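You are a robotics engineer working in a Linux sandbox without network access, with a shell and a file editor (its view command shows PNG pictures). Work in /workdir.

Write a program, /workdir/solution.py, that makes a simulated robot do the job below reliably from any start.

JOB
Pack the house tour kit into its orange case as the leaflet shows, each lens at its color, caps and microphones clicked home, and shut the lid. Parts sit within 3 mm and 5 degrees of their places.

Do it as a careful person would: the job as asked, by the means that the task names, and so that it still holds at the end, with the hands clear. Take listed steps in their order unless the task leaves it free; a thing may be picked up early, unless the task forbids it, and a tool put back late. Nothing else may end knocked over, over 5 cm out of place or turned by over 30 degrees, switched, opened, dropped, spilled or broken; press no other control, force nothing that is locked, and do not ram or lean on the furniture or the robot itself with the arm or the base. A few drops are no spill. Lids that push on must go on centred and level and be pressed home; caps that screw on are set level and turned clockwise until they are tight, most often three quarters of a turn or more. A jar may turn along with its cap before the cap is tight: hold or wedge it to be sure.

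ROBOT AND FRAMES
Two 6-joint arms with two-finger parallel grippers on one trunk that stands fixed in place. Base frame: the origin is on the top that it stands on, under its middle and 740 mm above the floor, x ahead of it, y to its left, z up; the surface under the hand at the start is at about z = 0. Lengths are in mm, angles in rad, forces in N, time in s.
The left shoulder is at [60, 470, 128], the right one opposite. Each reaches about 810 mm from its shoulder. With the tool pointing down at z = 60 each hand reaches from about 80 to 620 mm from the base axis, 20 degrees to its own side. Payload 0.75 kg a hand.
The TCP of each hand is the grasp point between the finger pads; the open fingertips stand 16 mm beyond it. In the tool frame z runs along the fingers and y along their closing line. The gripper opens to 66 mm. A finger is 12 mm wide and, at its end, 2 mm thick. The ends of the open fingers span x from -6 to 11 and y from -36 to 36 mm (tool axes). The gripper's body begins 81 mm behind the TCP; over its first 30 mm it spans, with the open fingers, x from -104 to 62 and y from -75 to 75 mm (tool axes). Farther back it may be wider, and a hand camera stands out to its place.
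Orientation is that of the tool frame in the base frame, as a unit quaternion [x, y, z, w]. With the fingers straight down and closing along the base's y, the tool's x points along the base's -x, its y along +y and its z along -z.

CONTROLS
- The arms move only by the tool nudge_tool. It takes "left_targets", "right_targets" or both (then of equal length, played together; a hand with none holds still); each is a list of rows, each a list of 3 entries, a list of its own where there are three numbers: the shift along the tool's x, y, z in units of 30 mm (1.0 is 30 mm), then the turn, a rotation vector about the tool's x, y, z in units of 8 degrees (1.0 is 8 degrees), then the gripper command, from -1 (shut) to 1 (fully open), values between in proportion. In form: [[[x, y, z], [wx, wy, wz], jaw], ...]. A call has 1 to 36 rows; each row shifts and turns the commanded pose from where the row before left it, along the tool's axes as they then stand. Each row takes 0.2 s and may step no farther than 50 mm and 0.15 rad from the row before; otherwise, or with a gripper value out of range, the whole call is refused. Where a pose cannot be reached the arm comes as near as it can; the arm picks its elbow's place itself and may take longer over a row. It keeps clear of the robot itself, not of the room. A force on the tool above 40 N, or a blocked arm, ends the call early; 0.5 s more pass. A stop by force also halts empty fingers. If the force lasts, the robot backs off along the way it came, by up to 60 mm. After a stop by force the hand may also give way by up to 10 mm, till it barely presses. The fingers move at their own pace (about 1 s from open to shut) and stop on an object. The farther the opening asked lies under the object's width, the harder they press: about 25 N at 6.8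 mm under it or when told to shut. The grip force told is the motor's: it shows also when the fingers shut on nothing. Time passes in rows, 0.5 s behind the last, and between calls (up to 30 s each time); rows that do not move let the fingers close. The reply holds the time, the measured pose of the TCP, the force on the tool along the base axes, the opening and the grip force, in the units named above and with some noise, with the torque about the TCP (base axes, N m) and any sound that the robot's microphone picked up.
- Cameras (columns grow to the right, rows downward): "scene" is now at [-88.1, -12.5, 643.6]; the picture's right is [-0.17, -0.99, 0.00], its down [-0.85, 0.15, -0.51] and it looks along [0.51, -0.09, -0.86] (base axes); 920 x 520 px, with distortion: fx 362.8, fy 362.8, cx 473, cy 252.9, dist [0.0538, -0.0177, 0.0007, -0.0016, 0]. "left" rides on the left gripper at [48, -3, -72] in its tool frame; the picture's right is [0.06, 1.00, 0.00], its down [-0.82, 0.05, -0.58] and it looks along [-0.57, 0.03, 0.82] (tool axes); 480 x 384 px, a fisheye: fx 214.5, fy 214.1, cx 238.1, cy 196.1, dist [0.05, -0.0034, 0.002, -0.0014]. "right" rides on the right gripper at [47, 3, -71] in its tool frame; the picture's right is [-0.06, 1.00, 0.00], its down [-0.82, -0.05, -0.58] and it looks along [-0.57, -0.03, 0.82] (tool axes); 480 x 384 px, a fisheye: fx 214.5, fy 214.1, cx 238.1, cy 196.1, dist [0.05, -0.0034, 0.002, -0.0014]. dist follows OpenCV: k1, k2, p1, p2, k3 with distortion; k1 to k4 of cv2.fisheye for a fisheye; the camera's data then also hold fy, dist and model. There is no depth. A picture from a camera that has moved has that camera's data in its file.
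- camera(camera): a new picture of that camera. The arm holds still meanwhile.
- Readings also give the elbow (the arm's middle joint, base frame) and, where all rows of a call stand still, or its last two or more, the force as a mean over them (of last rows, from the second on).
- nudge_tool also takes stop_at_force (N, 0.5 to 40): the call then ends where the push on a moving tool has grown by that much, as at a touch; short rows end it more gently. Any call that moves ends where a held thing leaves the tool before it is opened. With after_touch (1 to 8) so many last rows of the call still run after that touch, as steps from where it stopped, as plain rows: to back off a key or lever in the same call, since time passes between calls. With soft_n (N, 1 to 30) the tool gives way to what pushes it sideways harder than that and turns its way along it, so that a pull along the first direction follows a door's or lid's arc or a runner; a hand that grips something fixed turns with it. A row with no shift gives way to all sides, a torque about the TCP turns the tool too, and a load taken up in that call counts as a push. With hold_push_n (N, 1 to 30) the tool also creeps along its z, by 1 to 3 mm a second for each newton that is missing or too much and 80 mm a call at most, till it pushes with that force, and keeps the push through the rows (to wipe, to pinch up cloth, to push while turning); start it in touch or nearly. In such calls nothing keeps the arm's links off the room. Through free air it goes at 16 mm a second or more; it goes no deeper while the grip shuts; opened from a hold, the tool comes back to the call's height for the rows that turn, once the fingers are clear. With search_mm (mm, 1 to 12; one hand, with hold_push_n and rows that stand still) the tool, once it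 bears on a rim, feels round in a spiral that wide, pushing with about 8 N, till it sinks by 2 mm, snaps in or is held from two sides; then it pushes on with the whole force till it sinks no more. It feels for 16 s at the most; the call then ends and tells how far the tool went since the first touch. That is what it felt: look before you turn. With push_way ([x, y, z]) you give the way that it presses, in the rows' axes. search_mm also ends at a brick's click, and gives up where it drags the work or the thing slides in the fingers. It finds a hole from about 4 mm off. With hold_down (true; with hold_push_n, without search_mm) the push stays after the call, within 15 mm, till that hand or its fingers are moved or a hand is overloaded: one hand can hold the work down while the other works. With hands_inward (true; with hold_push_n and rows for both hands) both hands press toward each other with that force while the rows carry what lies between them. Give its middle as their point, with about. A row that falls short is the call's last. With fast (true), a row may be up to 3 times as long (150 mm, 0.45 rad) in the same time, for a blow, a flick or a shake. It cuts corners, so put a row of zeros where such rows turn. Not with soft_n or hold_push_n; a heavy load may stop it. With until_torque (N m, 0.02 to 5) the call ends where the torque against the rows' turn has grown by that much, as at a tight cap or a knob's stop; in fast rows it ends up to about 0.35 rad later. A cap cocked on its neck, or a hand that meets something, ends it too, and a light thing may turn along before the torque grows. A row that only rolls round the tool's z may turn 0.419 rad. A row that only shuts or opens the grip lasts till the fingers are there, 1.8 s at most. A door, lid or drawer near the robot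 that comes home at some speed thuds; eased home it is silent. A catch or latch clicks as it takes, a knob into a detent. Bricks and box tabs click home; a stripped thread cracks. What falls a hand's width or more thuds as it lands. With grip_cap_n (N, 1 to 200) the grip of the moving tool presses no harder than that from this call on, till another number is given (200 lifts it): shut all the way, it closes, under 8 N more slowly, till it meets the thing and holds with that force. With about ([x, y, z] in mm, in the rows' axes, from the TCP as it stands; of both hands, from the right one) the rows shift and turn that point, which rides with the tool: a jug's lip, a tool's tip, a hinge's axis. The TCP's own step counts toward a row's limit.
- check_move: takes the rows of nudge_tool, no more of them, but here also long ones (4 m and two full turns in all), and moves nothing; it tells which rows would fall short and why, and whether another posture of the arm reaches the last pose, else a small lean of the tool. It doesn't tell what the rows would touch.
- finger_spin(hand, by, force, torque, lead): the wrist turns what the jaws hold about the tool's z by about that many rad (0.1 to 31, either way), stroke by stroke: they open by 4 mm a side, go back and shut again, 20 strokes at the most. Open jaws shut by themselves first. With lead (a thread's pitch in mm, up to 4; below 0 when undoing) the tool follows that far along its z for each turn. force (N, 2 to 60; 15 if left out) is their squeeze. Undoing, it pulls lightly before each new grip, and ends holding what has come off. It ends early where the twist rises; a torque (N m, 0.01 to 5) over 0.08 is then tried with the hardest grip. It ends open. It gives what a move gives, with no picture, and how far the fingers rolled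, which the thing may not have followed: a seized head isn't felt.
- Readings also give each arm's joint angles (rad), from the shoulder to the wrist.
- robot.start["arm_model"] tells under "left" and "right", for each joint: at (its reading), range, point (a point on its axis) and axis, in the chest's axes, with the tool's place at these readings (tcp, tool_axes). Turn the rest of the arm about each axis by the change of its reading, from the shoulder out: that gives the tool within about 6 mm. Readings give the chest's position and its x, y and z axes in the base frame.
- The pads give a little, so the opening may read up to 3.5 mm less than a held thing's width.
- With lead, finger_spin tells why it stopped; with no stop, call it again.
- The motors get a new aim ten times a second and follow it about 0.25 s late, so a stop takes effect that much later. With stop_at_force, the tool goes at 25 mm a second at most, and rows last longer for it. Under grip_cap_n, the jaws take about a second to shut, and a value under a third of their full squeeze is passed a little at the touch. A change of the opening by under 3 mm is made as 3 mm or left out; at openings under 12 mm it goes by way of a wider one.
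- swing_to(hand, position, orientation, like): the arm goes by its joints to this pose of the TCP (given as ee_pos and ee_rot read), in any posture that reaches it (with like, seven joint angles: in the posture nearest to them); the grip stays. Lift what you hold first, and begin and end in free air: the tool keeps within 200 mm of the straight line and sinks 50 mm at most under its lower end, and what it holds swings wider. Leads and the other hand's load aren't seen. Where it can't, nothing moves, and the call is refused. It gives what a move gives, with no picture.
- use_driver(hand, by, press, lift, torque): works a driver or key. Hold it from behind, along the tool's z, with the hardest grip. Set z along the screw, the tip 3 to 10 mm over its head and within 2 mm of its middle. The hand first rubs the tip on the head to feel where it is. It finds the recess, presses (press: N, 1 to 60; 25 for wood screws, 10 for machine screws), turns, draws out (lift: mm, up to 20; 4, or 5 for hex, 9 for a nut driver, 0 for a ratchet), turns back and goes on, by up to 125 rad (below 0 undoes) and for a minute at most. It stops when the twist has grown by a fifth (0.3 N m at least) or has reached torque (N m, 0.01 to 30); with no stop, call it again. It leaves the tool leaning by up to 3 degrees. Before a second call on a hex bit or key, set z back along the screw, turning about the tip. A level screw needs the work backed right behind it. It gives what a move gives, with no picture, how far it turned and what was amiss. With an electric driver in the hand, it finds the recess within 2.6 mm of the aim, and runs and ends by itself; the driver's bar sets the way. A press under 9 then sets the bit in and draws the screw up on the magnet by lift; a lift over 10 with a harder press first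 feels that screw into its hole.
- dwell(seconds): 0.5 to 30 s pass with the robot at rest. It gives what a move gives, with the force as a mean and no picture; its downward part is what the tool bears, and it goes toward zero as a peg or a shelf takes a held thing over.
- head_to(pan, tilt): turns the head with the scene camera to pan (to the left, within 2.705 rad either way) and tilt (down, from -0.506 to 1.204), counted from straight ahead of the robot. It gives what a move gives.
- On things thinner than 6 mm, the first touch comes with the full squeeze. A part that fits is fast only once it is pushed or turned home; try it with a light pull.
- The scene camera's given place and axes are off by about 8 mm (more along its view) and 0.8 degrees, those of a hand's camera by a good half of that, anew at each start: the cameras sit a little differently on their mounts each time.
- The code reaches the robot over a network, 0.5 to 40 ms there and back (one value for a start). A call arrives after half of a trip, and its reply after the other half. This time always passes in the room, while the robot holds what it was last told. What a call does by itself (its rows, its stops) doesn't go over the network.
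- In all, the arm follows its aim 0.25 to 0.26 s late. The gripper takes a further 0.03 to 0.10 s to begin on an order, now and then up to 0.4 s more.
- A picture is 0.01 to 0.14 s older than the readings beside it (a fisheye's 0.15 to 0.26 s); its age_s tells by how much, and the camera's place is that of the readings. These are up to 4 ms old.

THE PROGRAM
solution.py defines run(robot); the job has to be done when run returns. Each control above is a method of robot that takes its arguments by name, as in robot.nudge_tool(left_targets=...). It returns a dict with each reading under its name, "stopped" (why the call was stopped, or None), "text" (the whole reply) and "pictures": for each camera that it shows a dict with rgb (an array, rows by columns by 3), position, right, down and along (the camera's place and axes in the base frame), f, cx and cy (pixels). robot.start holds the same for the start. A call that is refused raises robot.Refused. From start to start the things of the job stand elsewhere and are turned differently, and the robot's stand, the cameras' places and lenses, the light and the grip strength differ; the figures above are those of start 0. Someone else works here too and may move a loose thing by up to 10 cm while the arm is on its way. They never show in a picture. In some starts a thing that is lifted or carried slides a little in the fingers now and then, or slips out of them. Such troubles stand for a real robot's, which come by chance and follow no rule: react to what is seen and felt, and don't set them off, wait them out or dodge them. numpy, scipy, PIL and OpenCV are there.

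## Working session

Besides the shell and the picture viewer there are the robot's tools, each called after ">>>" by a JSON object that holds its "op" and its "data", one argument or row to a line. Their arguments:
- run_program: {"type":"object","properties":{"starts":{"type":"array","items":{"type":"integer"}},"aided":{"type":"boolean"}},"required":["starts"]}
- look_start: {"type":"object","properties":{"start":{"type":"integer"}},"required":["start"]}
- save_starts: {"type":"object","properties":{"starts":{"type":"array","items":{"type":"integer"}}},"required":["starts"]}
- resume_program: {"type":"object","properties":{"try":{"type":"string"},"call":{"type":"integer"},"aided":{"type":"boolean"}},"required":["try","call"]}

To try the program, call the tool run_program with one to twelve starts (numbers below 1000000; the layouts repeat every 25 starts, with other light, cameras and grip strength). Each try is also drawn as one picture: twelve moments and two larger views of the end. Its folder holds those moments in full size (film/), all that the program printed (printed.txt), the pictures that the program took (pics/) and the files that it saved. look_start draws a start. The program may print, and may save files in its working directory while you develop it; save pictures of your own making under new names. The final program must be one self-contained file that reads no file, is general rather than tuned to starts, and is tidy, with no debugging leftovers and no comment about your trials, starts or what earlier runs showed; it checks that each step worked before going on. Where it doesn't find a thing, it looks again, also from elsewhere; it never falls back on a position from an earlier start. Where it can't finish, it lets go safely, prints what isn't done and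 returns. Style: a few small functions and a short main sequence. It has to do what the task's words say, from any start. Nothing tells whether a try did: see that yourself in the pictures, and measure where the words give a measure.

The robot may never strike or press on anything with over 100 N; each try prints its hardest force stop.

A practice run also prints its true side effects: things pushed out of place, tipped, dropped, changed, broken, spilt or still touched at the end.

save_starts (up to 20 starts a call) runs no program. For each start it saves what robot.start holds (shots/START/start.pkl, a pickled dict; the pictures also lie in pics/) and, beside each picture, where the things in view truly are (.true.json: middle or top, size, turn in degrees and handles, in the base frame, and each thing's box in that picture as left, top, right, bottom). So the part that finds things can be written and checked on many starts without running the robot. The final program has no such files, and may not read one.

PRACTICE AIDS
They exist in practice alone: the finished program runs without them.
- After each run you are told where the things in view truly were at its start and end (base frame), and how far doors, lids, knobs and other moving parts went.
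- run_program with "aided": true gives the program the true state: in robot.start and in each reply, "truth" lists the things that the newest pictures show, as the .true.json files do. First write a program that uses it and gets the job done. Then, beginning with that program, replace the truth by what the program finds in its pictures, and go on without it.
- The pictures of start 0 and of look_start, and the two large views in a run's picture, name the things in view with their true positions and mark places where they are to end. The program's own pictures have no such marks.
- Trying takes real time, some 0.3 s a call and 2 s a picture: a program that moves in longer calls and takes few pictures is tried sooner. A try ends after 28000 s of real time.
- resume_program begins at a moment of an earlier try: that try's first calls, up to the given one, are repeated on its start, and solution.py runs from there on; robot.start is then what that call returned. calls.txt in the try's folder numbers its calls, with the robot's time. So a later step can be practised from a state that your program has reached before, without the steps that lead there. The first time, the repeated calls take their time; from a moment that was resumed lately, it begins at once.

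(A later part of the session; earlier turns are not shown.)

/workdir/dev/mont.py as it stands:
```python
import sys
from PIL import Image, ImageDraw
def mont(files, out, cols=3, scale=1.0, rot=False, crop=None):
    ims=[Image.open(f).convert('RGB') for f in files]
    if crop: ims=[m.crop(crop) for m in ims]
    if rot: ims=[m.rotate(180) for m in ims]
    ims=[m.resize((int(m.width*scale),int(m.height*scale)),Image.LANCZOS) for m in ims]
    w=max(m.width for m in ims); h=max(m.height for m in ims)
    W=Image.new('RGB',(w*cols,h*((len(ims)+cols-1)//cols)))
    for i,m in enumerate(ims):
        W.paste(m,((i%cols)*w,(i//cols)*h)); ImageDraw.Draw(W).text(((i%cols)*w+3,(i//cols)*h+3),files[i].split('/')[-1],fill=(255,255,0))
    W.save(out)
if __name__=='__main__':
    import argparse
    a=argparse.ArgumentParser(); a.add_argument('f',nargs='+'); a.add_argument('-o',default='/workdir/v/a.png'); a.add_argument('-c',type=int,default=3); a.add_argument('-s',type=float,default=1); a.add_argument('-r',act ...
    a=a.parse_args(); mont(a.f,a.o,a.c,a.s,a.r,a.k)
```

```bash
cd /workdir && cat dev/foam_ba.py dev/kin_fit.py dev/finger_ba.py dev/depths.py
```

```text
import sys; sys.path.insert(0,'/workdir/dev')
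from vis0 import *
P0=dict(lx0=-103.4,lx1=-47.7,lx2=7.5,ly=-46.8,lr=17.6,cx=86.4,cy=-47,cw=72.5,ch=38.5,gx=24.5,gy=9,gw=66.5,gh=22.5,bx0=-103,bx1=-52.3,by=5,bw=35,bh=14,
 t0=-114.7,t1=-30.7,t2=-.8,ty=52.8,th=28.6,tn=21.3,k0=67.3,k1=125.5,ky1=64.5,ky0=39,n0=99,n1=123,ny=29,
 ax0=-103.4,ax1=-47.7,ax2=7.5,ay=-74,aw=40,ah=9,mx=86.4,my=-74.5,mw=39,mh=9,Lx=24.5,Ly=-11,Lw=39,Lh=9,Bx=-77.5,By=-11,Bw=51,Bh=9,Tx=-72,Ty=76,Tw=50,Th=9,Kx=96,Ky=73,Kw=48,Kh=9,iw=274,ih=174,zr=36)
N=list(P0)
def model(v):
    p=type('o',(),dict(zip(N,v))); z=36
    E=[circ(x,p.ly,z,p.lr) for x in (p.lx0,p.lx1,p.lx2)]+[rc(p.cx,p.cy,p.cw,p.ch,z,(20,10)),rc(p.gx,p.gy,p.gw,p.gh,z,(20,6))]+[rc(x,p.by,p.bw,p.bh,z,(10,4)) for x in (p.bx0,p.bx1)]
    a,b=p.th/2,p.tn/2
    E+=[poly([(p.t0,p.ty-a),(p.t1,p.ty-a),(p.t1,p.ty-b),(p.t2,p.ty-b),(p.t2,p.ty+b),(p.t1,p.ty+b),(p.t1,p.ty+a),(p.t0,p.ty+a)],z,[20,2,8,6,8,2,20,8])]
    E+=[poly([(p.k0,p.ky0),(p.n0,p.ky0),(p.n0,p.ny),(p.n1,p.ny),(p.n1,p.ky0),(p.k1,p.ky0),(p.k1,p.ky1),(p.k0,p.ky1)],z,[8,3,7,3,2,7,16,7])]
    E+=[rc(x,p.ay,p.aw,p.ah,z,(8,3)) for x in (p.ax0,p.ax1,p.ax2)]+[rc(*a,z,(8,3)) for a in ((p.mx,p.my,p.mw,p.mh),(p.Lx,p.Ly,p.Lw,p.Lh),(p.Bx,p.By,p.Bw,p.Bh),(p.Tx,p.Ty,p.Tw,p.Th),(p.Kx,p.Ky,p.Kw,p.Kh))]
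    E+=[rc(0,0,p.iw,p.ih,z,(40,30)),rc(0,0,280,180,z,(40,30)),rc(0,0,280,180,0,(40,30))]
    return np.vstack(E)
def vis(E,T):
    ok=np.ones(len(E),bool); c=inv(T)[:3,3]
    for k,top in ((slice(-280,-140),True),(slice(-140,None),False)):
        e=E[k]; n=np.c_[e[:,4],-e[:,3],0*e[:,0]]; f=((c-e[:,:3])*n).sum(1)
        ok[k]=((f<0) if top else (f>25))&(e[:,1]<88)
    return ok
def fitpose(c,T,E,mask,rs):
    for r in rs:
        uv,n,ok,_=find(c,T,E,r,mask); ok&=vis(E,T)
        f=lambda x:((proj(c,app(T@tw(x),E[ok,:3]))-uv[ok])*n[ok]).sum(1)
        T=T@tw(least_squares(f,np.zeros(6),loss='cauchy',f_scale=r/4,x_scale=[1,1,1,.01,.01,.01]).x)
    return T
def coarse(c,T,E,mask):
    g=cv2.GaussianBlur(np.log(c['rgb'].astype(np.float32)+10),(0,0),1.5); gx=cv2.Sobel(g,-1,1,0); gy=cv2.Sobel(g,-1,0,1); best=(-1,)
    gx[mask]=0; gy[mask]=0
    for dz in (-20,-10,0,10):
      for a in np.radians([-6,-3,0,3,6]):
        for dx in range(-24,25,3):
          for dy in range(-24,25,3):
            U=T@tw(np.array([dx,dy,dz,0,0,a])); e=E[:-280:3]; uv=proj(c,app(U,e[:,:3])); t=proj(c,app(U,e[:,:3]+e[:,3:]))-uv; t/=np.linalg.norm(t,axis=1,keepdims=True)
            i=np.clip(uv[:,1].round().astype(int),0,g.shape[0]-1); j=np.clip(uv[:,0].round().astype(int),0,g.shape[1]-1)
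            s=np.minimum(np.linalg.norm(gx[i,j]*t[:,1:]-gy[i,j]*t[:,:1],axis=1),.8).sum()
            if s>best[0]: best=(s,U)
    return best[1]
if __name__=='__main__':
    L=[l for l in pickle.load(open('/workdir/runs/006_start0/log.pkl','rb')) if l['kind']=='pic' and l['tag']=='foam']
    masks={}
    for s in ('left','right'):
        m=np.zeros((384,480),np.uint8)
        for pl in ([(158,138),(140,150),(0,215),(0,384),(135,384),(168,165)],[(305,138),(330,150),(480,215),(480,384),(335,384),(297,165)]): cv2.fillPoly(m,[np.array(pl)],1)
        m=cv2.dilate(m,np.ones((25,25))); Y,X=np.mgrid[:384,:480]; masks[s]=(m>0)|(np.hypot(X-240,Y-192)>235)
    v=np.array(list(P0.values()),float); E=model(v); Ts=[]
    for l in L:
        t=l['truth'][0]; C=pose(rz(np.radians(t['yaw'])),[*t['centre'][:2],0]); l['C']=C
        T=coarse(l['c'],inv(campose(l['c']))@C,E,masks[l['side']]); Ts.append(fitpose(l['c'],T,E,masks[l['side']],(6,5,4,3,3,2,2)))
    for it in range(4):
        E=model(v); obs=[]
        for l,T in zip(L,Ts):
            uv,n,ok,_=find(l['c'],T,E,2.5 if it<2 else 1.5,masks[l['side']]); obs.append((uv,n,ok&vis(E,T)))
        def f(x):
            E=model(x[:len(v)]); return np.concatenate([((proj(l['c'],app(T@tw(x[len(v)+6*i:len(v)+6*i+6]),E[ok,:3]))-uv[ok])*n[ok]).sum(1) for i,(l,T,(uv,n,ok)) in enumerate(zip(L,Ts,obs))]+[(x[:len(v)]-v)*.01])
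        r=least_squares(f,np.r_[v,np.zeros(6*len(L))],loss='cauchy',f_scale=.4,x_scale='jac',max_nfev=8); v=r.x[:len(v)]
        Ts=[T@tw(r.x[len(v)+6*i:len(v)+6*i+6]) for i,T in enumerate(Ts)]; print(np.median(abs(r.fun)))
    print({k:round(float(x),2) for k,x in zip(N,v)}); E=model(v)
    for l,T,(uv,n,ok) in zip(L,Ts,obs):
        e=((proj(l['c'],app(T,E[ok,:3]))-uv[ok])*n[ok]).sum(1); W=l['C']@inv(T); W0=campose(l['c']); l['W']=W
        print(l['side'][0],ok.sum(),round(np.median(abs(e)),2),'dp',W[:3,3]-W0[:3,3],'dr',np.degrees(Rot.from_matrix(W[:3,:3]@W0[:3,:3].T).as_rotvec()),'q',l['q'])
    pickle.dump((v,L,Ts,masks),open('/workdir/dev/ba0.pkl','wb'))
    cv2.imwrite('/workdir/v/a.png',np.hstack([draw(L[i]['c'],Ts[i],E,ok=obs[i][2]) for i in (8,12)])[::-1,::-1,::-1])
import sys; sys.path.insert(0,'/workdir/dev')
from vis0 import *
v,L,Ts,masks=pickle.load(open('/workdir/dev/ba0.pkl','rb'))
for T in Ts: T[:3,3]=T[:3,3]/1.0035+T[:3,2]*36*(1/1.0035-1)
def lg(T): return np.r_[T[:3,3],Rot.from_matrix(T[:3,:3]).as_rotvec()]
idx=[i for i in range(len(L)) if i not in (7,8,9)]
def grav(side,q):
    def U(q):
        T=fk(side,q); s=SG[side]; e=(rz(s*q[0])@ry(q[1])@[59.6,0,300])[2]; w=T[2,3]-199.7*T[2,2]
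        return 9.81e-3*(0.8*e*.65+0.8*(e+w)/2+.85*app(T,np.array([-10,0,-110.]))[2])
    return np.array([(U(q+1e-4*d)-U(q))/1e-4 for d in np.eye(6)])
for mode in ('off','off+flex','off+flex+sign'):
  def f(x,show=False):
    out=[]
    for i in idx:
        l=L[i]; k=int(l['side']=='left'); o=x[12*k:12*k+6]; m=x[12*k+6:12*k+12]; cp=x[24:27] if i<7 else x[27:30]
        X=inv(pose(l['R'],l['p']))@campose(l['c']); X=XS[k]
        q=l['q']+o; g=G[i]
        if 'flex' in mode: q=q-x[30:36]*g
        if 'sign' in mode: q=q+x[36:42]*np.tanh((l['cmd']-l['q'])/.002)
        Tt=fk(l['side'],q); Tt[:3,3]+=l['p']-fk(l['side'],l['q'])[:3,3]
        e=lg(inv(pose(rz(cp[2]),[cp[0],cp[1],0])@inv(Ts[i]))@Tt@X@tw(m)); out.append(e*[1,1,1,200,200,200])
    if show: print(mode,'rms',np.sqrt((np.array(out)**2).mean(0))/[1,1,1,3.49,3.49,3.49]); print(' R',np.degrees(x[:6]),x[6:9],np.degrees(x[9:12]),'\n L',np.degrees(x[12:18]),x[18:21],np.degrees(x[21:24]),'\n case',x[24:30],'flex',x[30:36]*1000,'sign',x[36:]*1000)
    return np.r_[np.concatenate(out),(x[24:27]-x0[24:27])*[1,1,60],(x[27:30]-x0[27:30])*[1,1,60],x[:6]*10,x[12:18]*10,x[6:9]*.1,x[18:21]*.1,x[9:12]*50,x[21:24]*50,x[30:]*10]
  XS=[]
  for s in ('right','left'):
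    XS.append(tw(np.mean([lg(inv(pose(l['R'],l['p']))@campose(l['c'])) for l in L if l['side']==s],0)))
  G=[grav(l['side'],l['q']) for l in L]
  x0=np.zeros(42); x0[24:30]=[257,-64,np.radians(-89),260,-66,np.radians(-87)]
  r=least_squares(f,x0); f(r.x,True)
M=[l for l in pickle.load(open('/workdir/runs/006_start0/log.pkl','rb')) if l['kind']=='move' and l['side']=='right'][10:82]
tau=[];e=[]
for m in M:
    T=fk('right',m['q']); J=np.array([np.r_[(fk('right',m['q']+1e-5*d)[:3,3]-T[:3,3])/1e-2,Rot.from_matrix(fk('right',m['q']+1e-5*d)[:3,:3]@T[:3,:3].T).as_rotvec()/1e-5] for d in np.eye(6)])
    tau.append(J@np.r_[m['F'],m['M']]); e.append(m['cmd']-m['q'])
tau=np.array(tau); e=np.array(e)
for j in range(6):
    p=np.polyfit(e[:,j],tau[:,j],1); print(j,p,np.std(tau[:,j]),np.std(tau[:,j]-np.polyval(p,e[:,j])))
print(np.array(G).mean(0))
import sys; sys.path.insert(0,'/workdir/dev')
from vis0 import *
L=[l for l in pickle.load(open('/workdir/runs/007_start0/log.pkl','rb')) if l['kind']=='pic']
m0=np.r_[1.18,.69,-13.11,np.radians([-.14,-.19,-.13])]
obs={(0,-1):[(172.5,164),(176,180),(139.5,327.5),(65,211)],(0,1):[(302.5,155),(300.5,171.5),(347,324),(411,197.5)],(2,-1):[(203,161),(206,178.5),(178,332.5),(102.5,210)],(2,1):[(271,156),(270,173.5),(306,331),(357.5,195)]}
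def f(x):
    X=mount0('right')@tw(m0+np.r_[x[12],0,0,0,0,0]); P=x[:12].reshape(4,3)
    return np.concatenate([(proj(L[i]['c'],app(inv(X),(P+[0,L[i]['w']/2,0])*[1,sg,1]))-np.array(uv)).ravel() for (i,sg),uv in obs.items()])
r=least_squares(f,np.r_[8,0,15,-2,0,15,-12,3,-55,25,10,-45,0]); print(r.x, np.abs(r.fun).max()); P=r.x[:12].reshape(4,3); m0[0]+=r.x[12]
views=[dict(c=l['c'],w=l['w'],side='right',k=0) for l in L[:4]]; M=[m0]
for s in range(25):
    d=pickle.load(open(f'/workdir/shots/{s}/start.pkl','rb'))
    for h in ('left','right'):
        if (s,h)!=(0,'right'): views.append(dict(c=d['pictures'][h],w=d[h+'_grip_width'],side=h,k=len(M))); M.append(None)
def model(p,w):
    A,B,C,D=p.reshape(4,3)+[0,w/2,0]; E=np.vstack([seg(A,B,6,1.5),seg(B,C,30,2),seg(A,D,24,3)]); return np.vstack([E,E*[1,-1,1,1,-1,1]])
def coarse(c,side,E):
    g=cv2.GaussianBlur(np.log(c['rgb'].astype(np.float32)+10),(0,0),1.5); gx=cv2.Sobel(g,-1,1,0); gy=cv2.Sobel(g,-1,0,1); best=(-1,); T0=inv(mount0(side)); P=app(T0,E[:,:3]); Q=app(T0,E[:,:3]+E[:,3:])
    for dz in range(-16,17,2):
        for dx in np.arange(-8,8.1,1):
          for dy in np.arange(-8,8.1,1):
            d=np.array([dx,dy,dz]); uv=proj(c,P-d); t=proj(c,Q-d)-uv; t/=np.linalg.norm(t,axis=1,keepdims=True)
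            i=np.clip(uv[:,1].round().astype(int),0,383); j=np.clip(uv[:,0].round().astype(int),0,479)
            s=np.sqrt(np.linalg.norm(gx[i,j]*t[:,1:]-gy[i,j]*t[:,:1],axis=1)).sum()
            if s>best[0]: best=(s,d)
    return np.r_[best[1],0,0,0]
p=P.ravel()
for v in views:
    if M[v['k']] is None: M[v['k']]=coarse(v['c'],v['side'],model(p,v['w']))
M=np.array(M)
from scipy.sparse import lil_matrix
for it in range(6):
    O=[find(v['c'],inv(mount0(v['side'])@tw(M[v['k']])),model(p,v['w']),4 if it<3 else 2) for v in views]
    def f(x):
        m=x[12:].reshape(-1,6)
        return np.concatenate([((proj(v['c'],app(inv(mount0(v['side'])@tw(m[v['k']])),model(x[:12],v['w'])[:,:3]))-uv)*n).sum(1)*ok*(3 if v['k']==0 else 1) for v,(uv,n,ok,_) in zip(views,O)]+[(m/[3,3,6,.005,.005,.005]*.3).ravel(),(x[:12]-p)*.1,(m[0]-m0)*[0,1,1,50,50,50]])
    r=least_squares(f,np.r_[p,M.ravel()],loss='soft_l1',f_scale=.3,x_scale='jac',max_nfev=6); p=r.x[:12]; M=r.x[12:].reshape(-1,6); print(np.median(abs(r.fun)),p)
print('mean',M.mean(0),'std',M[:,:3].std(0),np.degrees(M[:,3:]).std(0)); print('min',M[:,:3].min(0),'max',M[:,:3].max(0)); print(M[:2])
print(np.median(np.array([abs(r.fun[120*i:120*i+120]) for i in range(len(views))]),1))
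print(np.median(np.array([r.fun[120*i:120*i+120] for i in range(4,len(views))]),0)[:60])
pickle.dump((p,M),open('/workdir/dev/finger.pkl','wb'))
ims=[draw(v['c'],inv(mount0(v['side'])@tw(M[v['k']])),model(p,v['w']),3)[390:1050,150:1290] for v in [views[i] for i in (0,2,3,49)]]
cv2.imwrite('/workdir/v/a.png',cv2.resize((255*(np.vstack([np.hstack(ims[:2]),np.hstack(ims[2:])])/255.)**.6).astype(np.uint8),None,fx=.8,fy=.8)[:,:,::-1])
import sys; sys.path.insert(0,'/workdir/dev')
from vis0 import *
v,L,Ts,masks=pickle.load(open('/workdir/dev/ba0.pkl','rb'))
for T in Ts: T[:3,3]=T[:3,3]/1.0035+T[:3,2]*36*(1/1.0035-1)
G=[]
for l in L:
    g=cv2.GaussianBlur(np.log(l['c']['rgb'].astype(np.float32)+15),(0,0),.8); G.append((cv2.Sobel(g,-1,1,0),cv2.Sobel(g,-1,0,1)))
def strength(E,keep=None,views=None):
    tot=[]
    for k in (views or range(len(L))):
        l,T,(gx,gy)=L[k],Ts[k],G[k]
        uv=proj(l['c'],app(T,E[:,:3])); t=proj(l['c'],app(T,E[:,:3]+.2*E[:,3:]))-uv; t/=np.linalg.norm(t,axis=1,keepdims=True); u=uv.astype(np.float32)[None]
        ok=(uv[:,0]>3)&(uv[:,0]<476)&(uv[:,1]>3)&(uv[:,1]<380); ok&=~masks[l['side']][np.clip(uv[:,1].astype(int),0,383),np.clip(uv[:,0].astype(int),0,479)]
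        if keep: ok&=keep(E,inv(T)[:3,3])
        a=cv2.remap(gx,u[...,0],u[...,1],1)[0]*t[:,1:]-cv2.remap(gy,u[...,0],u[...,1],1)[0]*t[:,:1]
        tot+=list(np.sqrt(np.linalg.norm(a,axis=1))[ok])
    return np.mean(tot) if len(tot)>20 else 0
def peaks(xs,s):
    s=np.array(s); i=[k for k in range(1,len(s)-1) if s[k]>=s[k-1] and s[k]>s[k+1]]; i=sorted(i,key=lambda k:-s[k])[:4]; return [(float(xs[k]),round(float(s[k]),2)) for k in i], round(float(np.median(s)),2)
if __name__=='__main__':
  for name,(x,y,w,h) in dict(blue=(-105,-48,35,0),green=(-50,-48,35,0),red=(5,-48,35,0),charger=(85,-48,73,39),light=(22,8,67,23),batt=(-55,4,35,14),tripod=(-74.75,52,83.5,29),head=(-18,52,30,21.6),cam=(95,52,59,27)).items():
    def keep(E,o):
        P=E[:,:3]+(o-E[:,:3])*((36-E[:,2])/(o[2]-E[:,2]))[:,None]
        return np.hypot(P[:,0]-x,P[:,1]-y)<w/2-2.5 if h==0 else (abs(P[:,0]-x)<w/2-2)&(abs(P[:,1]-y)<h/2-2)
    ds=np.arange(5,35,.5); print(name,peaks(ds,[strength(circ(x,y,36-d,w/2,60) if h==0 else rc(x,y,w,h,36-d,(30,15)),keep) for d in ds]))
```

View /workdir/start0/pics/000_scene.png

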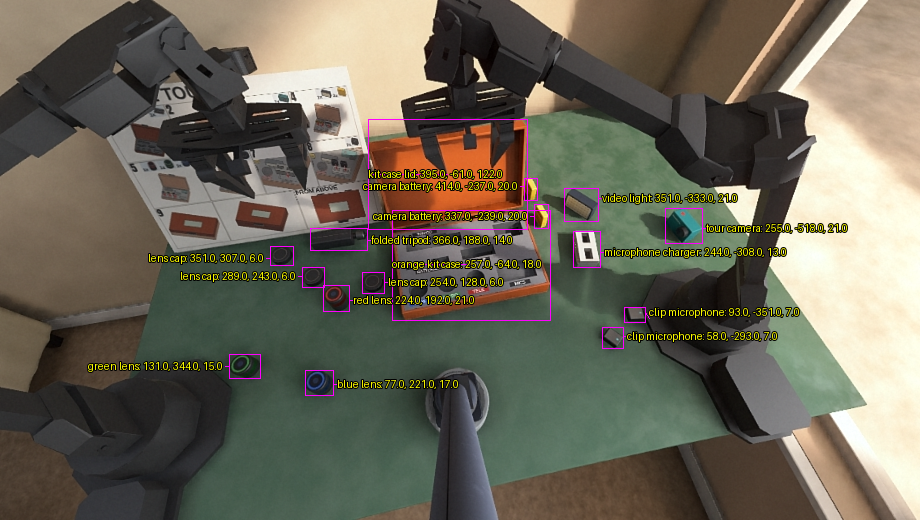

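```bash
cd /workdir && ls runs/005_start27/pics runs/005_start27 runs/004_start2/pics; cat shots/0/pics/000_scene.true.json | head -c 3500; ls shots/0/pics
```

```text
runs/004_start2/pics:
000_left.json
000_left.png
000_right.json
000_right.png
000_scene.json
000_scene.png
005_left.json
005_left.png
008_left.json
008_left.png
010_left.json
010_left.png
012_left.json
012_left.png
014_left.json
014_left.png
017_left.json
017_left.png
019_left.json
019_left.png
021_left.json
021_left.png
023_left.json
023_left.png
028_right.json
028_right.png
030_right.json
030_right.png
031_scene.json
031_scene.png

runs/005_start27:
calls.txt
film
film.png
pics
printed.txt
solution.py

runs/005_start27/pics:
000_left.json
000_left.png
000_right.json
000_right.png
000_scene.json
000_scene.png
003_left.json
003_left.png
005_left.json
005_left.png
008_left.json
008_left.png
010_left.json
010_left.png
012_left.json
012_left.png
014_left.json
014_left.png
016_left.json
016_left.png
022_left.json
022_left.png
024_left.json
024_left.png
027_left.json
027_left.png
031_left.json
031_left.png
034_left.json
034_left.png
036_left.json
036_left.png
040_left.json
040_left.png
042_left.json
042_left.png
045_left.json
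045_left.png
049_left.json
049_left.png
051_left.json
051_left.png
054_left.json
054_left.png
058_left.json
058_left.png
060_left.json
060_left.png
063_left.json
063_left.png
067_right.json
067_right.png
070_right.json
070_right.png
072_right.json
072_right.png
077_right.json
077_right.png
079_right.json
079_right.png
081_right.json
081_right.png
087_right.json
087_right.png
089_right.json
089_right.png
091_right.json
091_right.png
096_right.json
096_right.png
099_right.json
099_right.png
101_right.json
101_right.png
106_right.json
106_right.png
108_right.json
108_right.png
110_right.json
110_right.png
115_right.json
115_right.png
118_right.json
118_right.png
120_right.json
120_right.png
{"time_s": 0.0, "things": [{"name": "orange kit case", "centre": [257.0, -64.0, 18.0], "size": [280.0, 180.0, 36.0], "yaw": -89.0, "tilt": 0, "foot_top_z": [0.0, 36.0], "box": [392, 210, 550, 320]}, {"name": "blue lens", "centre": [77.0, 221.0, 17.0], "size": [34.0, 34.0, 34.0], "yaw": -167.0, "tilt": 0, "foot_top_z": [0.0, 34.0], "box": [305, 370, 333, 395]}, {"name": "green lens", "centre": [131.0, 344.0, 15.0], "size": [34.0, 34.0, 30.0], "yaw": 86.0, "tilt": 0, "foot_top_z": [0.0, 30.0], "box": [229, 354, 260, 378]}, {"name": "red lens", "centre": [224.0, 192.0, 21.0], "size": [34.0, 34.0, 42.0], "yaw": -6.0, "tilt": 0, "foot_top_z": [0.0, 42.0], "box": [323, 285, 349, 311]}, {"name": "microphone charger", "centre": [244.0, -308.0, 13.0], "size": [72.0, 38.0, 26.0], "yaw": 169.0, "tilt": 0, "foot_top_z": [0.0, 26.0], "box": [573, 231, 600, 267]}, {"name": "camera battery", "centre": [337.0, -239.0, 20.0], "size": [34.0, 13.0, 40.0], "yaw": -170.0, "tilt": 0, "foot_top_z": [0.0, 40.0], "box": [534, 204, 548, 228]}, {"name": "camera battery", "centre": [414.0, -237.0, 20.0], "size": [34.0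, 13.0, 40.0], "yaw": -173.0, "tilt": 0, "foot_top_z": [0.0, 40.0], "box": [524, 178, 537, 200]}, {"name": "video light", "centre": [351.0, -333.0, 21.0], "size": [66.0, 22.0, 42.0], "yaw": -143.0, "tilt": 0, "foot_top_z": [0.0, 42.0], "box": [564, 188, 598, 221]}, {"name": "tour camera", "centre": [255.0, -518.0, 21.0], "size": [58.0, 35.0, 42.0], "yaw": -170.0, "tilt": 0, "foot_top_z": [0.0, 42.0], "box": [665, 208, 702, 243]}, {"name": "folded tripod", "centre": [366.0, 188.0, 14.0], "size": [111.0, 28.0, 28.0], "yaw": -90.0, "tilt": 0, "foot_top_z": [0.0, 28.0], "box": [310, 228, 367, 250]}, {"name": "lens cap", "centre": [254.0, 128.0, 6.0], "size": [39.0, 39.0, 12.0], "yaw": -163.0, "tilt": 0, "foot_top_z": [0.0, 12.0], "box": [362, 272, 384, 293]}, {"name": "lens cap", "centre": [289.0, 243.0, 6.0], "size": [39.0, 39.0, 12.0], "yaw": -128.0, "tilt": 0, "foot_top_z": [0.0, 12.0], "box": [302, 267, 324, 287]}, {"name": "lens cap", "centre": [351.0, 307.0, 6.0], "size": [39.0, 39.0, 12.0], "yaw": -1.0, "tilt": 0, "foot_top_z": [0.0, 12.0], "box": [270, 246, 293, 265]}, {"name": "clip microphone", "centre": [58.0, -293.0, 7.0], "size": [24.0, 14.0, 28.0], "yaw": -52.0, "tilt": 90, "foot_top_z": [0.0, 14.0], "box": [602, 327, 623, 348]}, {"name": "clip microphone", "centre": [93.0, -351.0, 7.0], "size": [24.0, 14.0, 28.0], "yaw": -8.0, "tilt": 90, "foot_top_z": [0.0, 14.0], "box": [624, 307, 645, 322]}, {"name": "kit case lid", "centre": [395.0, -61.0, 122.0], "handles": [[419.0, -60.0, 216.0]], "moves": "turns", "axis": [-0.02, 1.0, 0.0], "pivot": [350.0, -62.0, 36.0], "now": 105.0, "shut_open": [0.0, 105.0], "box": [368, 119, 527, 229]}]}000_left.json
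000_left.png
000_left.true.json
000_right.json
000_right.png
000_right.true.json
000_scene.json
000_scene.png
000_scene.true.json
```

```bash
cd /workdir && cat runs/005_start27/solution.py | tail -40; grep -v '^$' runs/005_start27/printed.txt | head -60; python3 dev/mont.py runs/005_start27/pics/{067,070,072,077,079,081,087,089,091}_right.png -r -s 1.9 -c 3 -k 100 0 380 230
```

```text
    def rows(s, p0, R0, p, R, step=40., rstep=0.14, jaw=None):
        jaw=s.jaw if jaw is None else jaw
        rv=Rot.from_matrix(R0.T@R).as_rotvec()
        n=max(1,int(np.ceil(max(np.linalg.norm(p-p0)/step, np.linalg.norm(rv)/rstep))))
        out=[]
        for i in range(n):
            Ri=R0@Rot.from_rotvec(rv*i/n).as_matrix()
            out.append([list(map(float,Ri.T@(p-p0)/n/30)), list(map(float,np.degrees(rv)/n/8)), float(jaw)])
        return out
    def send(s, rows, **k):
        d=s.r.nudge_tool(**{s.side+'_targets':rows}, **k); s.read(d); return d
    def go(s, p, R=None, step=40., **k):
        p=np.array(p,float); R=s.R if R is None else R
        d=s.send(s.rows(s.p,s.R,p,R,step), **k)
        print(s.side,'go',p,'err',s.p-p,'rot',np.degrees(Rot.from_matrix(s.R@R.T).as_rotvec()),'F',s.F,'q',s.q,d['stopped'])
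        return d
def run(robot):
    L=Arm(robot,'left'); R=Arm(robot,'right')
    n=np.array([-0.89,0,0.455]); u=np.array([0.455,0,0.89])
    L.go([450,436,280],down(0,63))
    for s,ys in ((222,(436,336,236)),(135,(236,336,436,536))):
        for y in ys:
            L.go(np.array([514,y,0])+u*(s+32)+n*34,down(0,63)); robot.camera(camera='left')
    L.go([450,436,280],down(0,63))
    L.go([300,400,200],down(0,0))
    T=robot.start['truth']
    T=T['things'] if isinstance(T,dict) else T
    print(T)
    for A in (L,R):
      for t in T:
        c=np.array(t['centre'])
        if (c[1]>0)!=(A is L) or 'case' in t['name'] or 'leaf' in t['name'] or c[0]<100: continue
        if t['name']=='lens cap' and c[1]<400: continue
        print(t['name'])
        az=np.degrees(np.arctan2(c[1]-(470 if A is L else -470),c[0]-60))
        A.go([A.p[0],A.p[1],130])
        for dy in (-60,0,60):
            Rm=down(az+dy,0)
            A.go(np.array([c[0],c[1],t['foot_top_z'][1]+30 if t['foot_top_z'][1]>35 else 62])-Rm[:,0]*(5 if dy else 40),Rm); robot.camera(camera=A.side)
        A.go([A.p[0],A.p[1],130])
left go [450. 436. 280.] err [ 0.5  1.2 -1.8] rot [-0.52  0.48  0.62] F [ 1.9 -0.7  1.1] q [ 0.16 -0.46  0.    2.2  -0.45  0.34  0.51] None
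left go [599.31 436.   241.53] err [-3.51 -4.1   0.37] rot [ 0.73 -0.03 -0.76] F [-2.8  0.3 -0.4] q [ 0.1   0.05  0.    1.83 -0.5   0.18  0.52] None
left go [599.31 336.   241.53] err [ 0.39  0.2  -0.13] rot [-0.2  -0.09 -0.12] F [-2.9  1.3 -0.6] q [ 0.35  0.13  0.    1.73 -1.    0.37  1.14] None
left go [599.31 236.   241.53] err [ 1.19  0.2  -0.33] rot [ 0.12 -0.09 -0.2 ] F [-2.2  2.3  0. ] q [ 0.57  0.28  0.    1.53 -1.06  0.58  1.26] None
left go [559.73 236.   164.1 ] err [5.07 1.3  1.  ] rot [ 0.19 -0.44  0.79] F [ 1.2 -1.4  0.4] q [ 0.62  0.28  0.    1.8  -1.49  0.56  1.79] None
left go [559.73 336.   164.1 ] err [ 0.27 -0.7  -5.3 ] rot [0.   0.58 0.  ] F [ 3.4 -1.7 -1. ] q [ 0.39  0.14  0.    2.02 -1.76  0.36  1.96] None
left go [559.73 436.   164.1 ] err [ 1.27 -0.1   0.6 ] rot [-1.1   0.07  0.26] F [ 3.3 -0.8 -1.7] q [ 0.1   0.06  0.    2.11 -2.52  0.15  2.59] None
left go [559.73 536.   164.1 ] err [  0.77 -69.2    2.  ] rot [ 3.44  0.01 -1.66] F [ 2.6  0.  -0.5] q [ 0.01  0.05  0.    2.12 -3.07  0.12  3.01] None
left go [450. 436. 280.] err [ 77.4  25.5 -78.8] rot [-0.63 -0.34  0.15] F [ 3.9 -0.3 -0.9] q [ 0.03 -0.12  0.    2.18 -2.52  0.04  2.54] None
left go [300. 400. 200.] err [227.   61.3   1. ] rot [ -0.72 -63.34   0.72] F [ 3.1  0.1 -1.2] q [ 0.03 -0.12  0.    2.18 -2.48  0.04  2.51] None
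[{'name': 'orange kit case', 'centre': [284.0, 29.0, 18.0], 'size': [280.0, 180.0, 36.0], 'yaw': -111.0, 'tilt': 0, 'foot_top_z': [0.0, 36.0]}, {'name': 'blue lens', 'centre': [148.0, 247.0, 17.0], 'size': [34.0, 34.0, 34.0], 'yaw': 83.0, 'tilt': 0, 'foot_top_z': [0.0, 34.0]}, {'name': 'green lens', 'centre': [124.0, 320.0, 15.0], 'size': [34.0, 34.0, 30.0], 'yaw': -80.0, 'tilt': 0, 'foot_top_z': [0.0, 30.0]}, {'name': 'red lens', 'centre': [230.0, 246.0, 21.0], 'size': [34.0, 34.0, 42.0], 'yaw': -144.0, 'tilt': 0, 'foot_top_z': [0.0, 42.0]}, {'name': 'microphone charger', 'centre': [35.0, -102.0, 13.0], 'size': [72.0, 38.0, 26.0], 'yaw': -2.0, 'tilt': 0, 'foot_top_z': [0.0, 26.0]}, {'name': 'camera battery', 'centre': [399.0, -184.0, 20.0], 'size': [34.0, 13.0, 40.0], 'yaw': -149.0, 'tilt': 0, 'foot_top_z': [0.0, 40.0]}, {'name': 'camera battery', 'centre': [303.0, -188.0, 20.0], 'size': [34.0, 13.0, 40.0], 'yaw': 71.0, 'tilt': 0, 'foot_top_z': [0.0, 40.0]}, {'name': 'video light', 'centre': [360.0, -361.0, 21.0], 'size': [66.0, 22.0, 42.0], 'yaw': 22.0, 'tilt': 0, 'foot_top_z': [0.0, 42.0]}, {'name': 'tour camera', 'centre': [511.0, -314.0, 21.0], 'size': [58.0, 35.0, 42.0], 'yaw': -95.0, 'tilt': 0, 'foot_top_z': [0.0, 42.0]}, {'name': 'folded tripod', 'centre': [430.0, 314.0, 14.0], 'size': [111.0, 28.0, 28.0], 'yaw': -77.0, 'tilt': 0, 'foot_top_z': [0.0, 28.0]}, {'name': 'lens cap', 'centre': [348.0, 255.0, 6.0], 'size': [39.0, 39.0, 12.0], 'yaw': -86.0, 'tilt': 0, 'foot_top_z': [0.0, 12.0]}, {'name': 'lens cap', 'centre': [338.0, 318.0, 6.0], 'size': [39.0, 39.0, 12.0], 'yaw': 96.0, 'tilt': 0, 'foot_top_z': [0.0, 12.0]}, {'name': 'lens cap', 'centre': [408.0, 418.0, 6.0], 'size': [39.0, 39.0, 12.0], 'yaw': -166.0, 'tilt': 0, 'foot_top_z': [0.0, 12.0]}, {'name': 'clip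 microphone', 'centre': [265.0, -246.0, 7.0], 'size': [24.0, 14.0, 28.0], 'yaw': 136.0, 'tilt': 90, 'foot_top_z': [0.0, 14.0]}, {'name': 'clip microphone', 'centre': [173.0, -303.0, 7.0], 'size': [24.0, 14.0, 28.0], 'yaw': -8.0, 'tilt': 90, 'foot_top_z': [0.0, 14.0]}, {'name': 'leaflet', 'centre': [609.0, 386.0, 133.0], 'size': [420.0, 193.0, 265.0], 'yaw': -91.0, 'tilt': 0, 'foot_top_z': [0.0, 265.0]}]
blue lens
left go [527.  461.3 130. ] err [-2.2 -1.3  8.4] rot [ 1.88 -0.26 -0.86] F [ 1.1 -0.3  1.2] q [ 0.03  0.01  0.    2.29 -3.05  0.27  3.05] None
left go [144.89 243.09  62.  ] err [373.61 210.81  68.  ] rot [-68.2  -32.92 111.4 ] F [ 3.  -0.2 -1.6] q [ 0.04  0.01  0.    2.31 -3.05  0.27  3.05] None
left go [162.68 209.79  62.  ] err [277.52 192.01  53.6 ] rot [-29.35 -42.06  45.96] F [ 2.3 -1.1 -1.1] q [ 0.18 -0.19  0.    2.45 -3.02 -0.02  2.87] None
left go [152.95 246.26  62.  ] err [282.75 153.24  53.7 ] rot [ -4.55 -48.67 -10.58] F [ 2.6 -1.3 -0.7] q [ 0.18 -0.21  0.    2.45 -3.   -0.04  2.84] None
left go [435.7 399.5 130. ] err [-4.   0.6 -5.1] rot [-0.37  0.68 -0.06] F [ 0.3 -0.8 -1.8] q [ 0.18 -0.24  0.    2.44 -3.01 -0.1   2.85] None
green lens
left go [431.7 400.1 130. ] err [-0.5 -0.4 -0.8] rot [0.1  0.03 0.06] F [ 0.7 -0.5 -1.5] q [ 0.18 -0.26  0.    2.43 -3.03 -0.13  2.88] None
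left go [121. 316.  62.] err [90.6 22.3 21.4] rot [-14.63  -7.05  27.05] F [ 2.5 -1.6  0.3] q [ 0.65 -0.61  0.    2.64 -3.06 -0.84  2.  ] None
left go [139.7  283.21  62.  ] err [65.   52.99 18.4 ] rot [ -9.2  -11.61 -29.97] F [-0.5  0.1 -0.1] q [ 0.68 -0.6   0.    2.64 -3.06 -0.85  2.08] None
left go [128.96 319.4   62.  ] err [74.74 16.   18.2 ] rot [ -2.98 -15.79 -86.03] F [1.4 0.  0.7] q [ 0.69 -0.6   0.    2.64 -3.06 -0.85  2.15] None
left go [203.7 335.4 130. ] err [-1.9  2.6 -6.3] rot [0.42 0.92 0.27] F [ 0.5 -0.8 -1.3] q [ 0.68 -0.68  0.    2.52 -3.06 -1.06  2.17] None
red lens
left go [201.8 338.  130. ] err [ 0.2 -0.6  0.7] rot [-0.07 -0.09 -0.16] F [ 1.3  0.2 -1.9] q [ 0.68 -0.68  0.    2.5  -3.06 -1.09  2.17] None
left go [228.06 241.39  72.  ] err [-13.26  51.61  32.4 ] rot [-7.52 -1.13  9.93] F [-2.2  1.1  0.6] q [ 0.79 -0.39  0.    2.4  -3.06 -1.03  2.1 ] None
left go [254.18 214.14  72.  ] err [-20.58  45.86  17.8 ] rot [ -5.7   -1.57 -29.13] F [-0.7  1.5  0.5] q [ 0.83 -0.21  0.    2.29 -3.06 -0.99  2.5 ] None
left go [234.96 246.63  72.  ] err [-0.06  9.37 12.8 ] rot [ -5.01  -2.97 -62.79] F [-1.8  1.5  0. ] q [ 0.84 -0.19  0.    2.28 -3.06 -0.98  2.96] None
left go [234.9 256.  130. ] err [-0.9 -0.9 -5.1] rot [ 0.17  0.55 -0.23] F [-0.2  0.5 -1.7] q [ 0.84 -0.25  0.    2.19 -3.06 -1.14  2.97] None
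folded tripod
left go [234.  255.1 130. ] err [ 0.3 -0.5  0.2] rot [-0.1   0.06  0.1 ] F [ 0.8 -0.5 -2. ] q [ 0.84 -0.25  0.    2.18 -3.06 -1.16  2.98] None
left go [430.62 309.04  62.  ] err [-56.82 -15.64  23.6 ] rot [-3.83  1.55  7.33] F [-1.   2.  -0.5] q [ 0.47  0.1   0.    1.94 -3.06 -1.09  2.26] None
left go [466.86 298.46  62.  ] err [-38.96  -2.66   9.9 ] rot [ -4.28  -0.19 -22.56] F [-2.7  1.1 -0.2] q [ 0.41  0.26  0.    1.77 -3.06 -1.1   2.72] None
left go [433.99 317.02  62.  ] err [ -3.09 -18.02   8.9 ] rot [ -4.01  -2.11 -64.18] F [-0.7  1.6  1.1] q [ 0.4   0.26  0.    1.77 -3.06 -1.09  3.03] None
left go [430.9 299.  130. ] err [ -1.    1.3 -11.4] rot [0.18 1.26 0.29] F [ 0.  -0.5 -1.1] q [ 0.39  0.21  0.    1.67 -3.06 -1.26  3.04] None
lens cap
left go [429.9 300.3 130. ] err [ 0.1 -0.2  0.2] rot [-0.08  0.14 -0.  ] F [ 0.6 -0.1 -1.9] q [ 0.39  0.2   0.    1.64 -3.06 -1.3   3.05] None
left go [409.83 413.35  62.  ] err [ 10.47 -48.15  32.7 ] rot [-4.04  1.63 17.67] F [ 2.8 -0.8  0.2] q [ 0.24  0.14  0.    1.85 -3.06 -1.15  2.46] None
left go [447.56 412.09  62.  ] err [-12.56 -19.19  20.4 ] rot [ -4.23  -1.07 -18.09] F [-0.9  0.2  0.5] q [ 0.16  0.17  0.    1.85 -3.06 -1.1   2.81] None
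left go [411.11 421.91  62.  ] err [ 20.19 -21.51  11.3 ] rot [ -3.7   -2.59 -62.61] F [ 2.7  0.2 -0.3] q [ 0.15  0.17  0.    1.89 -3.06 -1.07  3.05] None
left go [431.3 400.4 130. ] err [-2.1  0.8 -6.1] rot [-0.18  0.59 -0.15] F [-0.1 -0.9 -2.6] q [ 0.14  0.1   0.    1.8  -3.06 -1.24  3.06] None
camera battery
right go [ 395.5 -470.3  130. ] err [ 1.5 -0.8  5.1] rot [-0.11 -0.57 -0.11] F [-0.5  0.   0.3] q [ 0.   -0.02  0.    1.91 -0.01  1.25 -0.  ] None
right go [ 403.7 -185.7   70. ] err [-2.1 -2.2 -5.2] rot [-0.41  0.3   0.4 ] F [-3.  -2.3 -0.3] q [0.69 0.39 0.   1.59 0.   1.18 1.03] None
right go [ 429.57 -158.21   70.  ] err [ 1.93 -1.09  0.5 ] rot [-0.07 -0.15 -1.  ] F [-2.7 -3.   0.6] q [ 0.7   0.51  0.    1.37 -0.    1.26  0.02] None
right go [ 398.12 -179.08   70.  ] err [ 0.98  0.38 -8.4 ] rot [-0.56  0.76  0.4 ] F [ 3.9  2.7 -0.8] q [ 0.71  0.41  0.    1.56  0.    1.18 -1.04] None
right go [ 399.1 -178.7  130. ] err [-3.5 -2.  -4. ] rot [-0.19  0.31 -0.  ] F [-0.3  0.3 -1.9] q [ 0.71  0.34  0.    1.46  0.    1.37 -1.04] None
camera battery
right go [ 395.6 -180.7  130. ] err [0.4 0.5 0.2] rot [0. 0. 0.] F [ 0.3 -0.1 -2.3] q [ 0.71  0.34  0.    1.44  0.    1.39 -1.04] None
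right go [ 307.91 -188.93   70.  ] err [3.79 1.63 5.8 ] rot [ 0.2  -0.36  0.2 ] F [ 3.2  2.9 -0.8] q [ 0.84  0.17  0.    1.87 -0.    1.09  1.03] None
right go [ 329.11 -157.7    70.  ] err [-0.61 -1.8   5.4 ] rot [ 0.33 -0.73 -0.58] F [-1.7 -3.7 -1.4] q [ 0.86  0.27  0.    1.74 -0.01  1.12  0.01] None
right go [ 301.35 -183.28   70.  ] err [ 1.05  1.58 -5.3 ] rot [-0.33  0.52  0.04] F [ 2.6  2.  -0.9] q [ 0.87  0.2   0.    1.88  0.    1.07 -1.04] None
right go [ 302.4 -181.7  130. ] err [-3.3 -2.1 -4.4] rot [-0.18  0.13  0.41] F [-0.5 -0.2 -2.9] q [ 0.87  0.11  0.    1.78  0.    1.26 -1.04] None
video light
right go [ 299.1 -183.8  130. ] err [0.1 0.2 0.6] rot [-0.16 -0.03  0.  ] F [-0.9 -0.5 -2.2] q [ 0.87  0.1   0.    1.77  0.    1.28 -1.04] None
right go [ 363.83 -364.22   72.  ] err [2.47 5.02 9.1 ] rot [ 1.28 -0.83  0.88] F [ 0.7 -0.5  1.5] q [0.34 0.   0.   2.08 0.02 1.04 1.01] None
right go [ 397.6  -347.34   72.  ] err [-2.8  -2.46 -3.9 ] rot [ 0.24  0.62 -1.33] F [-2.4 -0.5 -1.1] q [0.34 0.13 0.   1.97 0.01 1.06 0.01] None
right go [ 360.87 -356.08   72.  ] err [ 2.83  0.58 -2.3 ] rot [-0.38  0.28  0.05] F [ 2.7  1.3 -1.1] q [ 0.36  0.04  0.    2.08 -0.01  1.03 -1.03] None
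right go [ 363.7 -355.5  130. ] err [-2.9 -0.5 -4.9] rot [-0.12  0.5   0.32] F [-0.5  0.1 -2.6] q [ 0.36 -0.05  0.    1.98 -0.01  1.23 -1.04] None
tour camera
```

View /workdir/v/a.png

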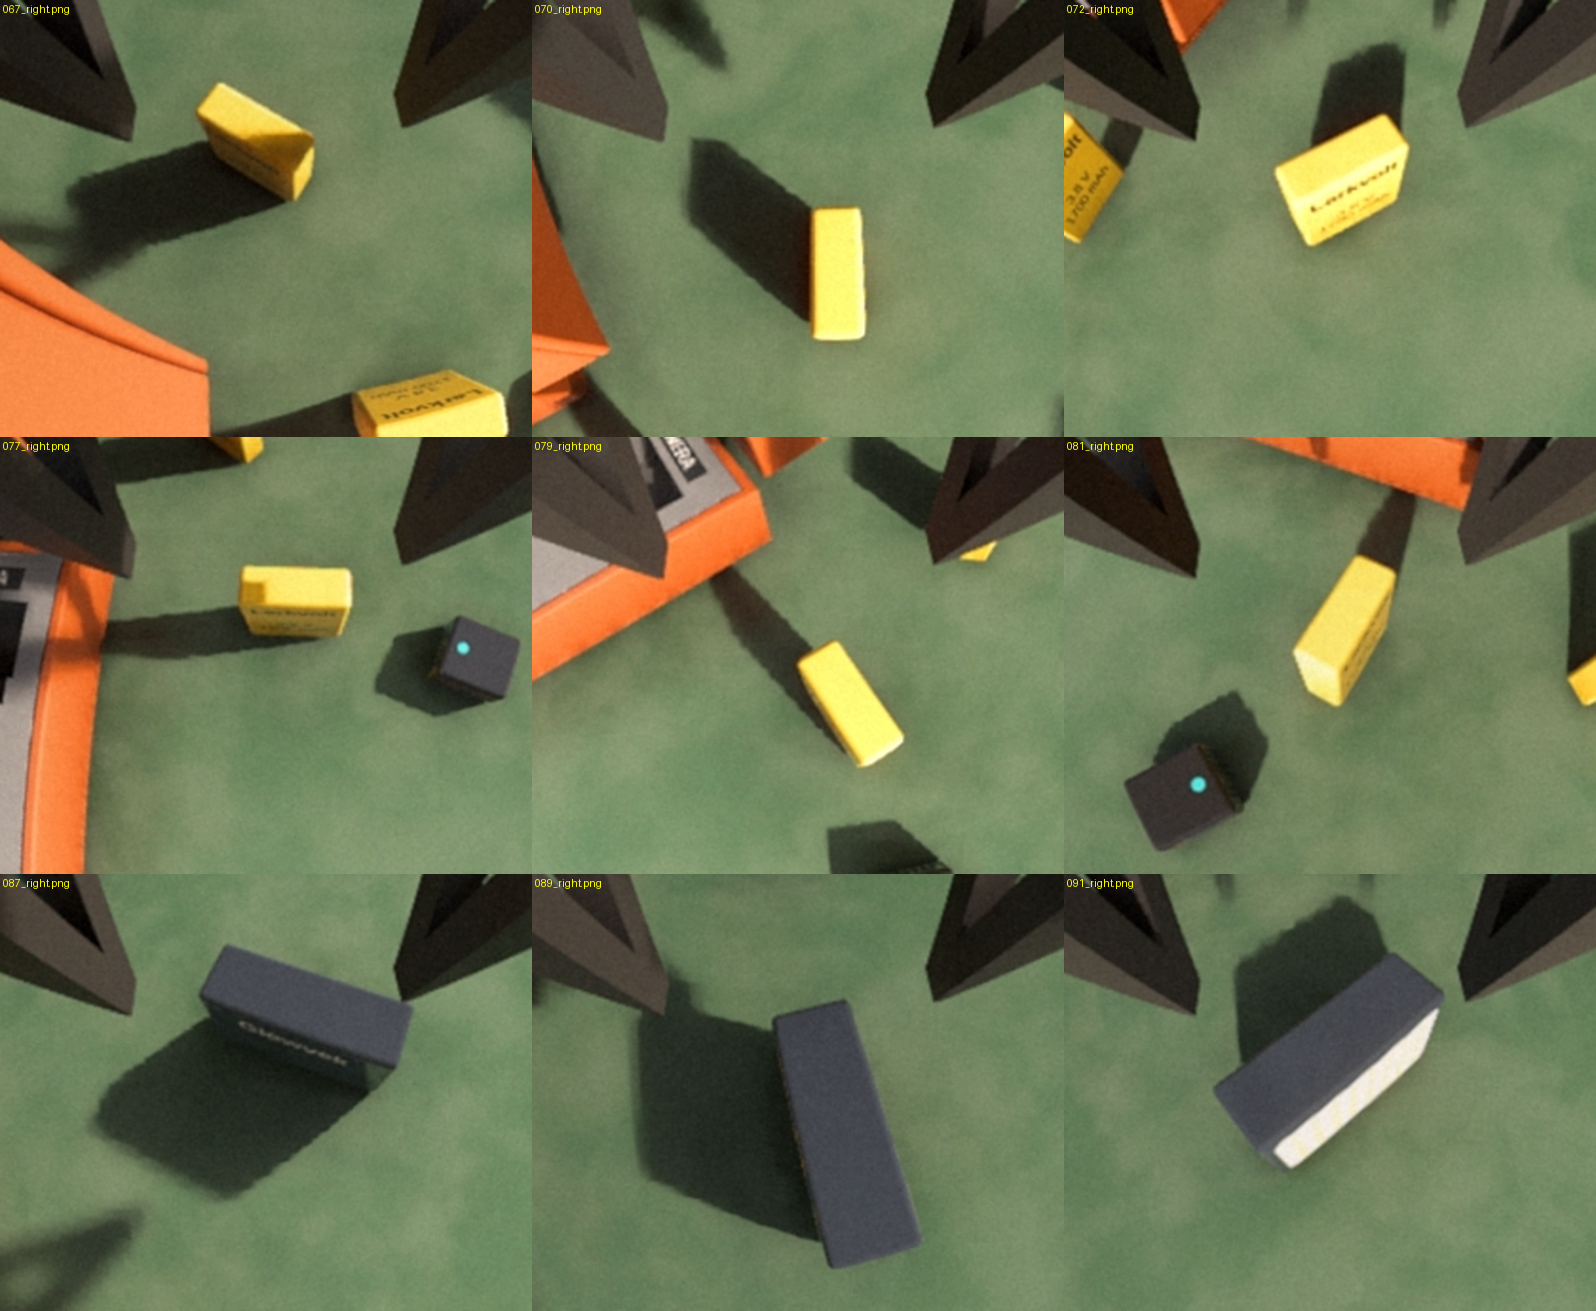

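```bash
cd /workdir && python3 dev/mont.py runs/005_start27/pics/{096,099,101,106,108,110}_right.png runs/005_start27/pics/{045,049,051}_left.png -r -s 1.9 -c 3 -k 100 0 380 230; python3 dev/mont.py runs/005_start27/pics/{003,005,008,010,012,014}_left.png -r -s 1.15 -c 3 -o v/b.png
```

```text
(no output)
```

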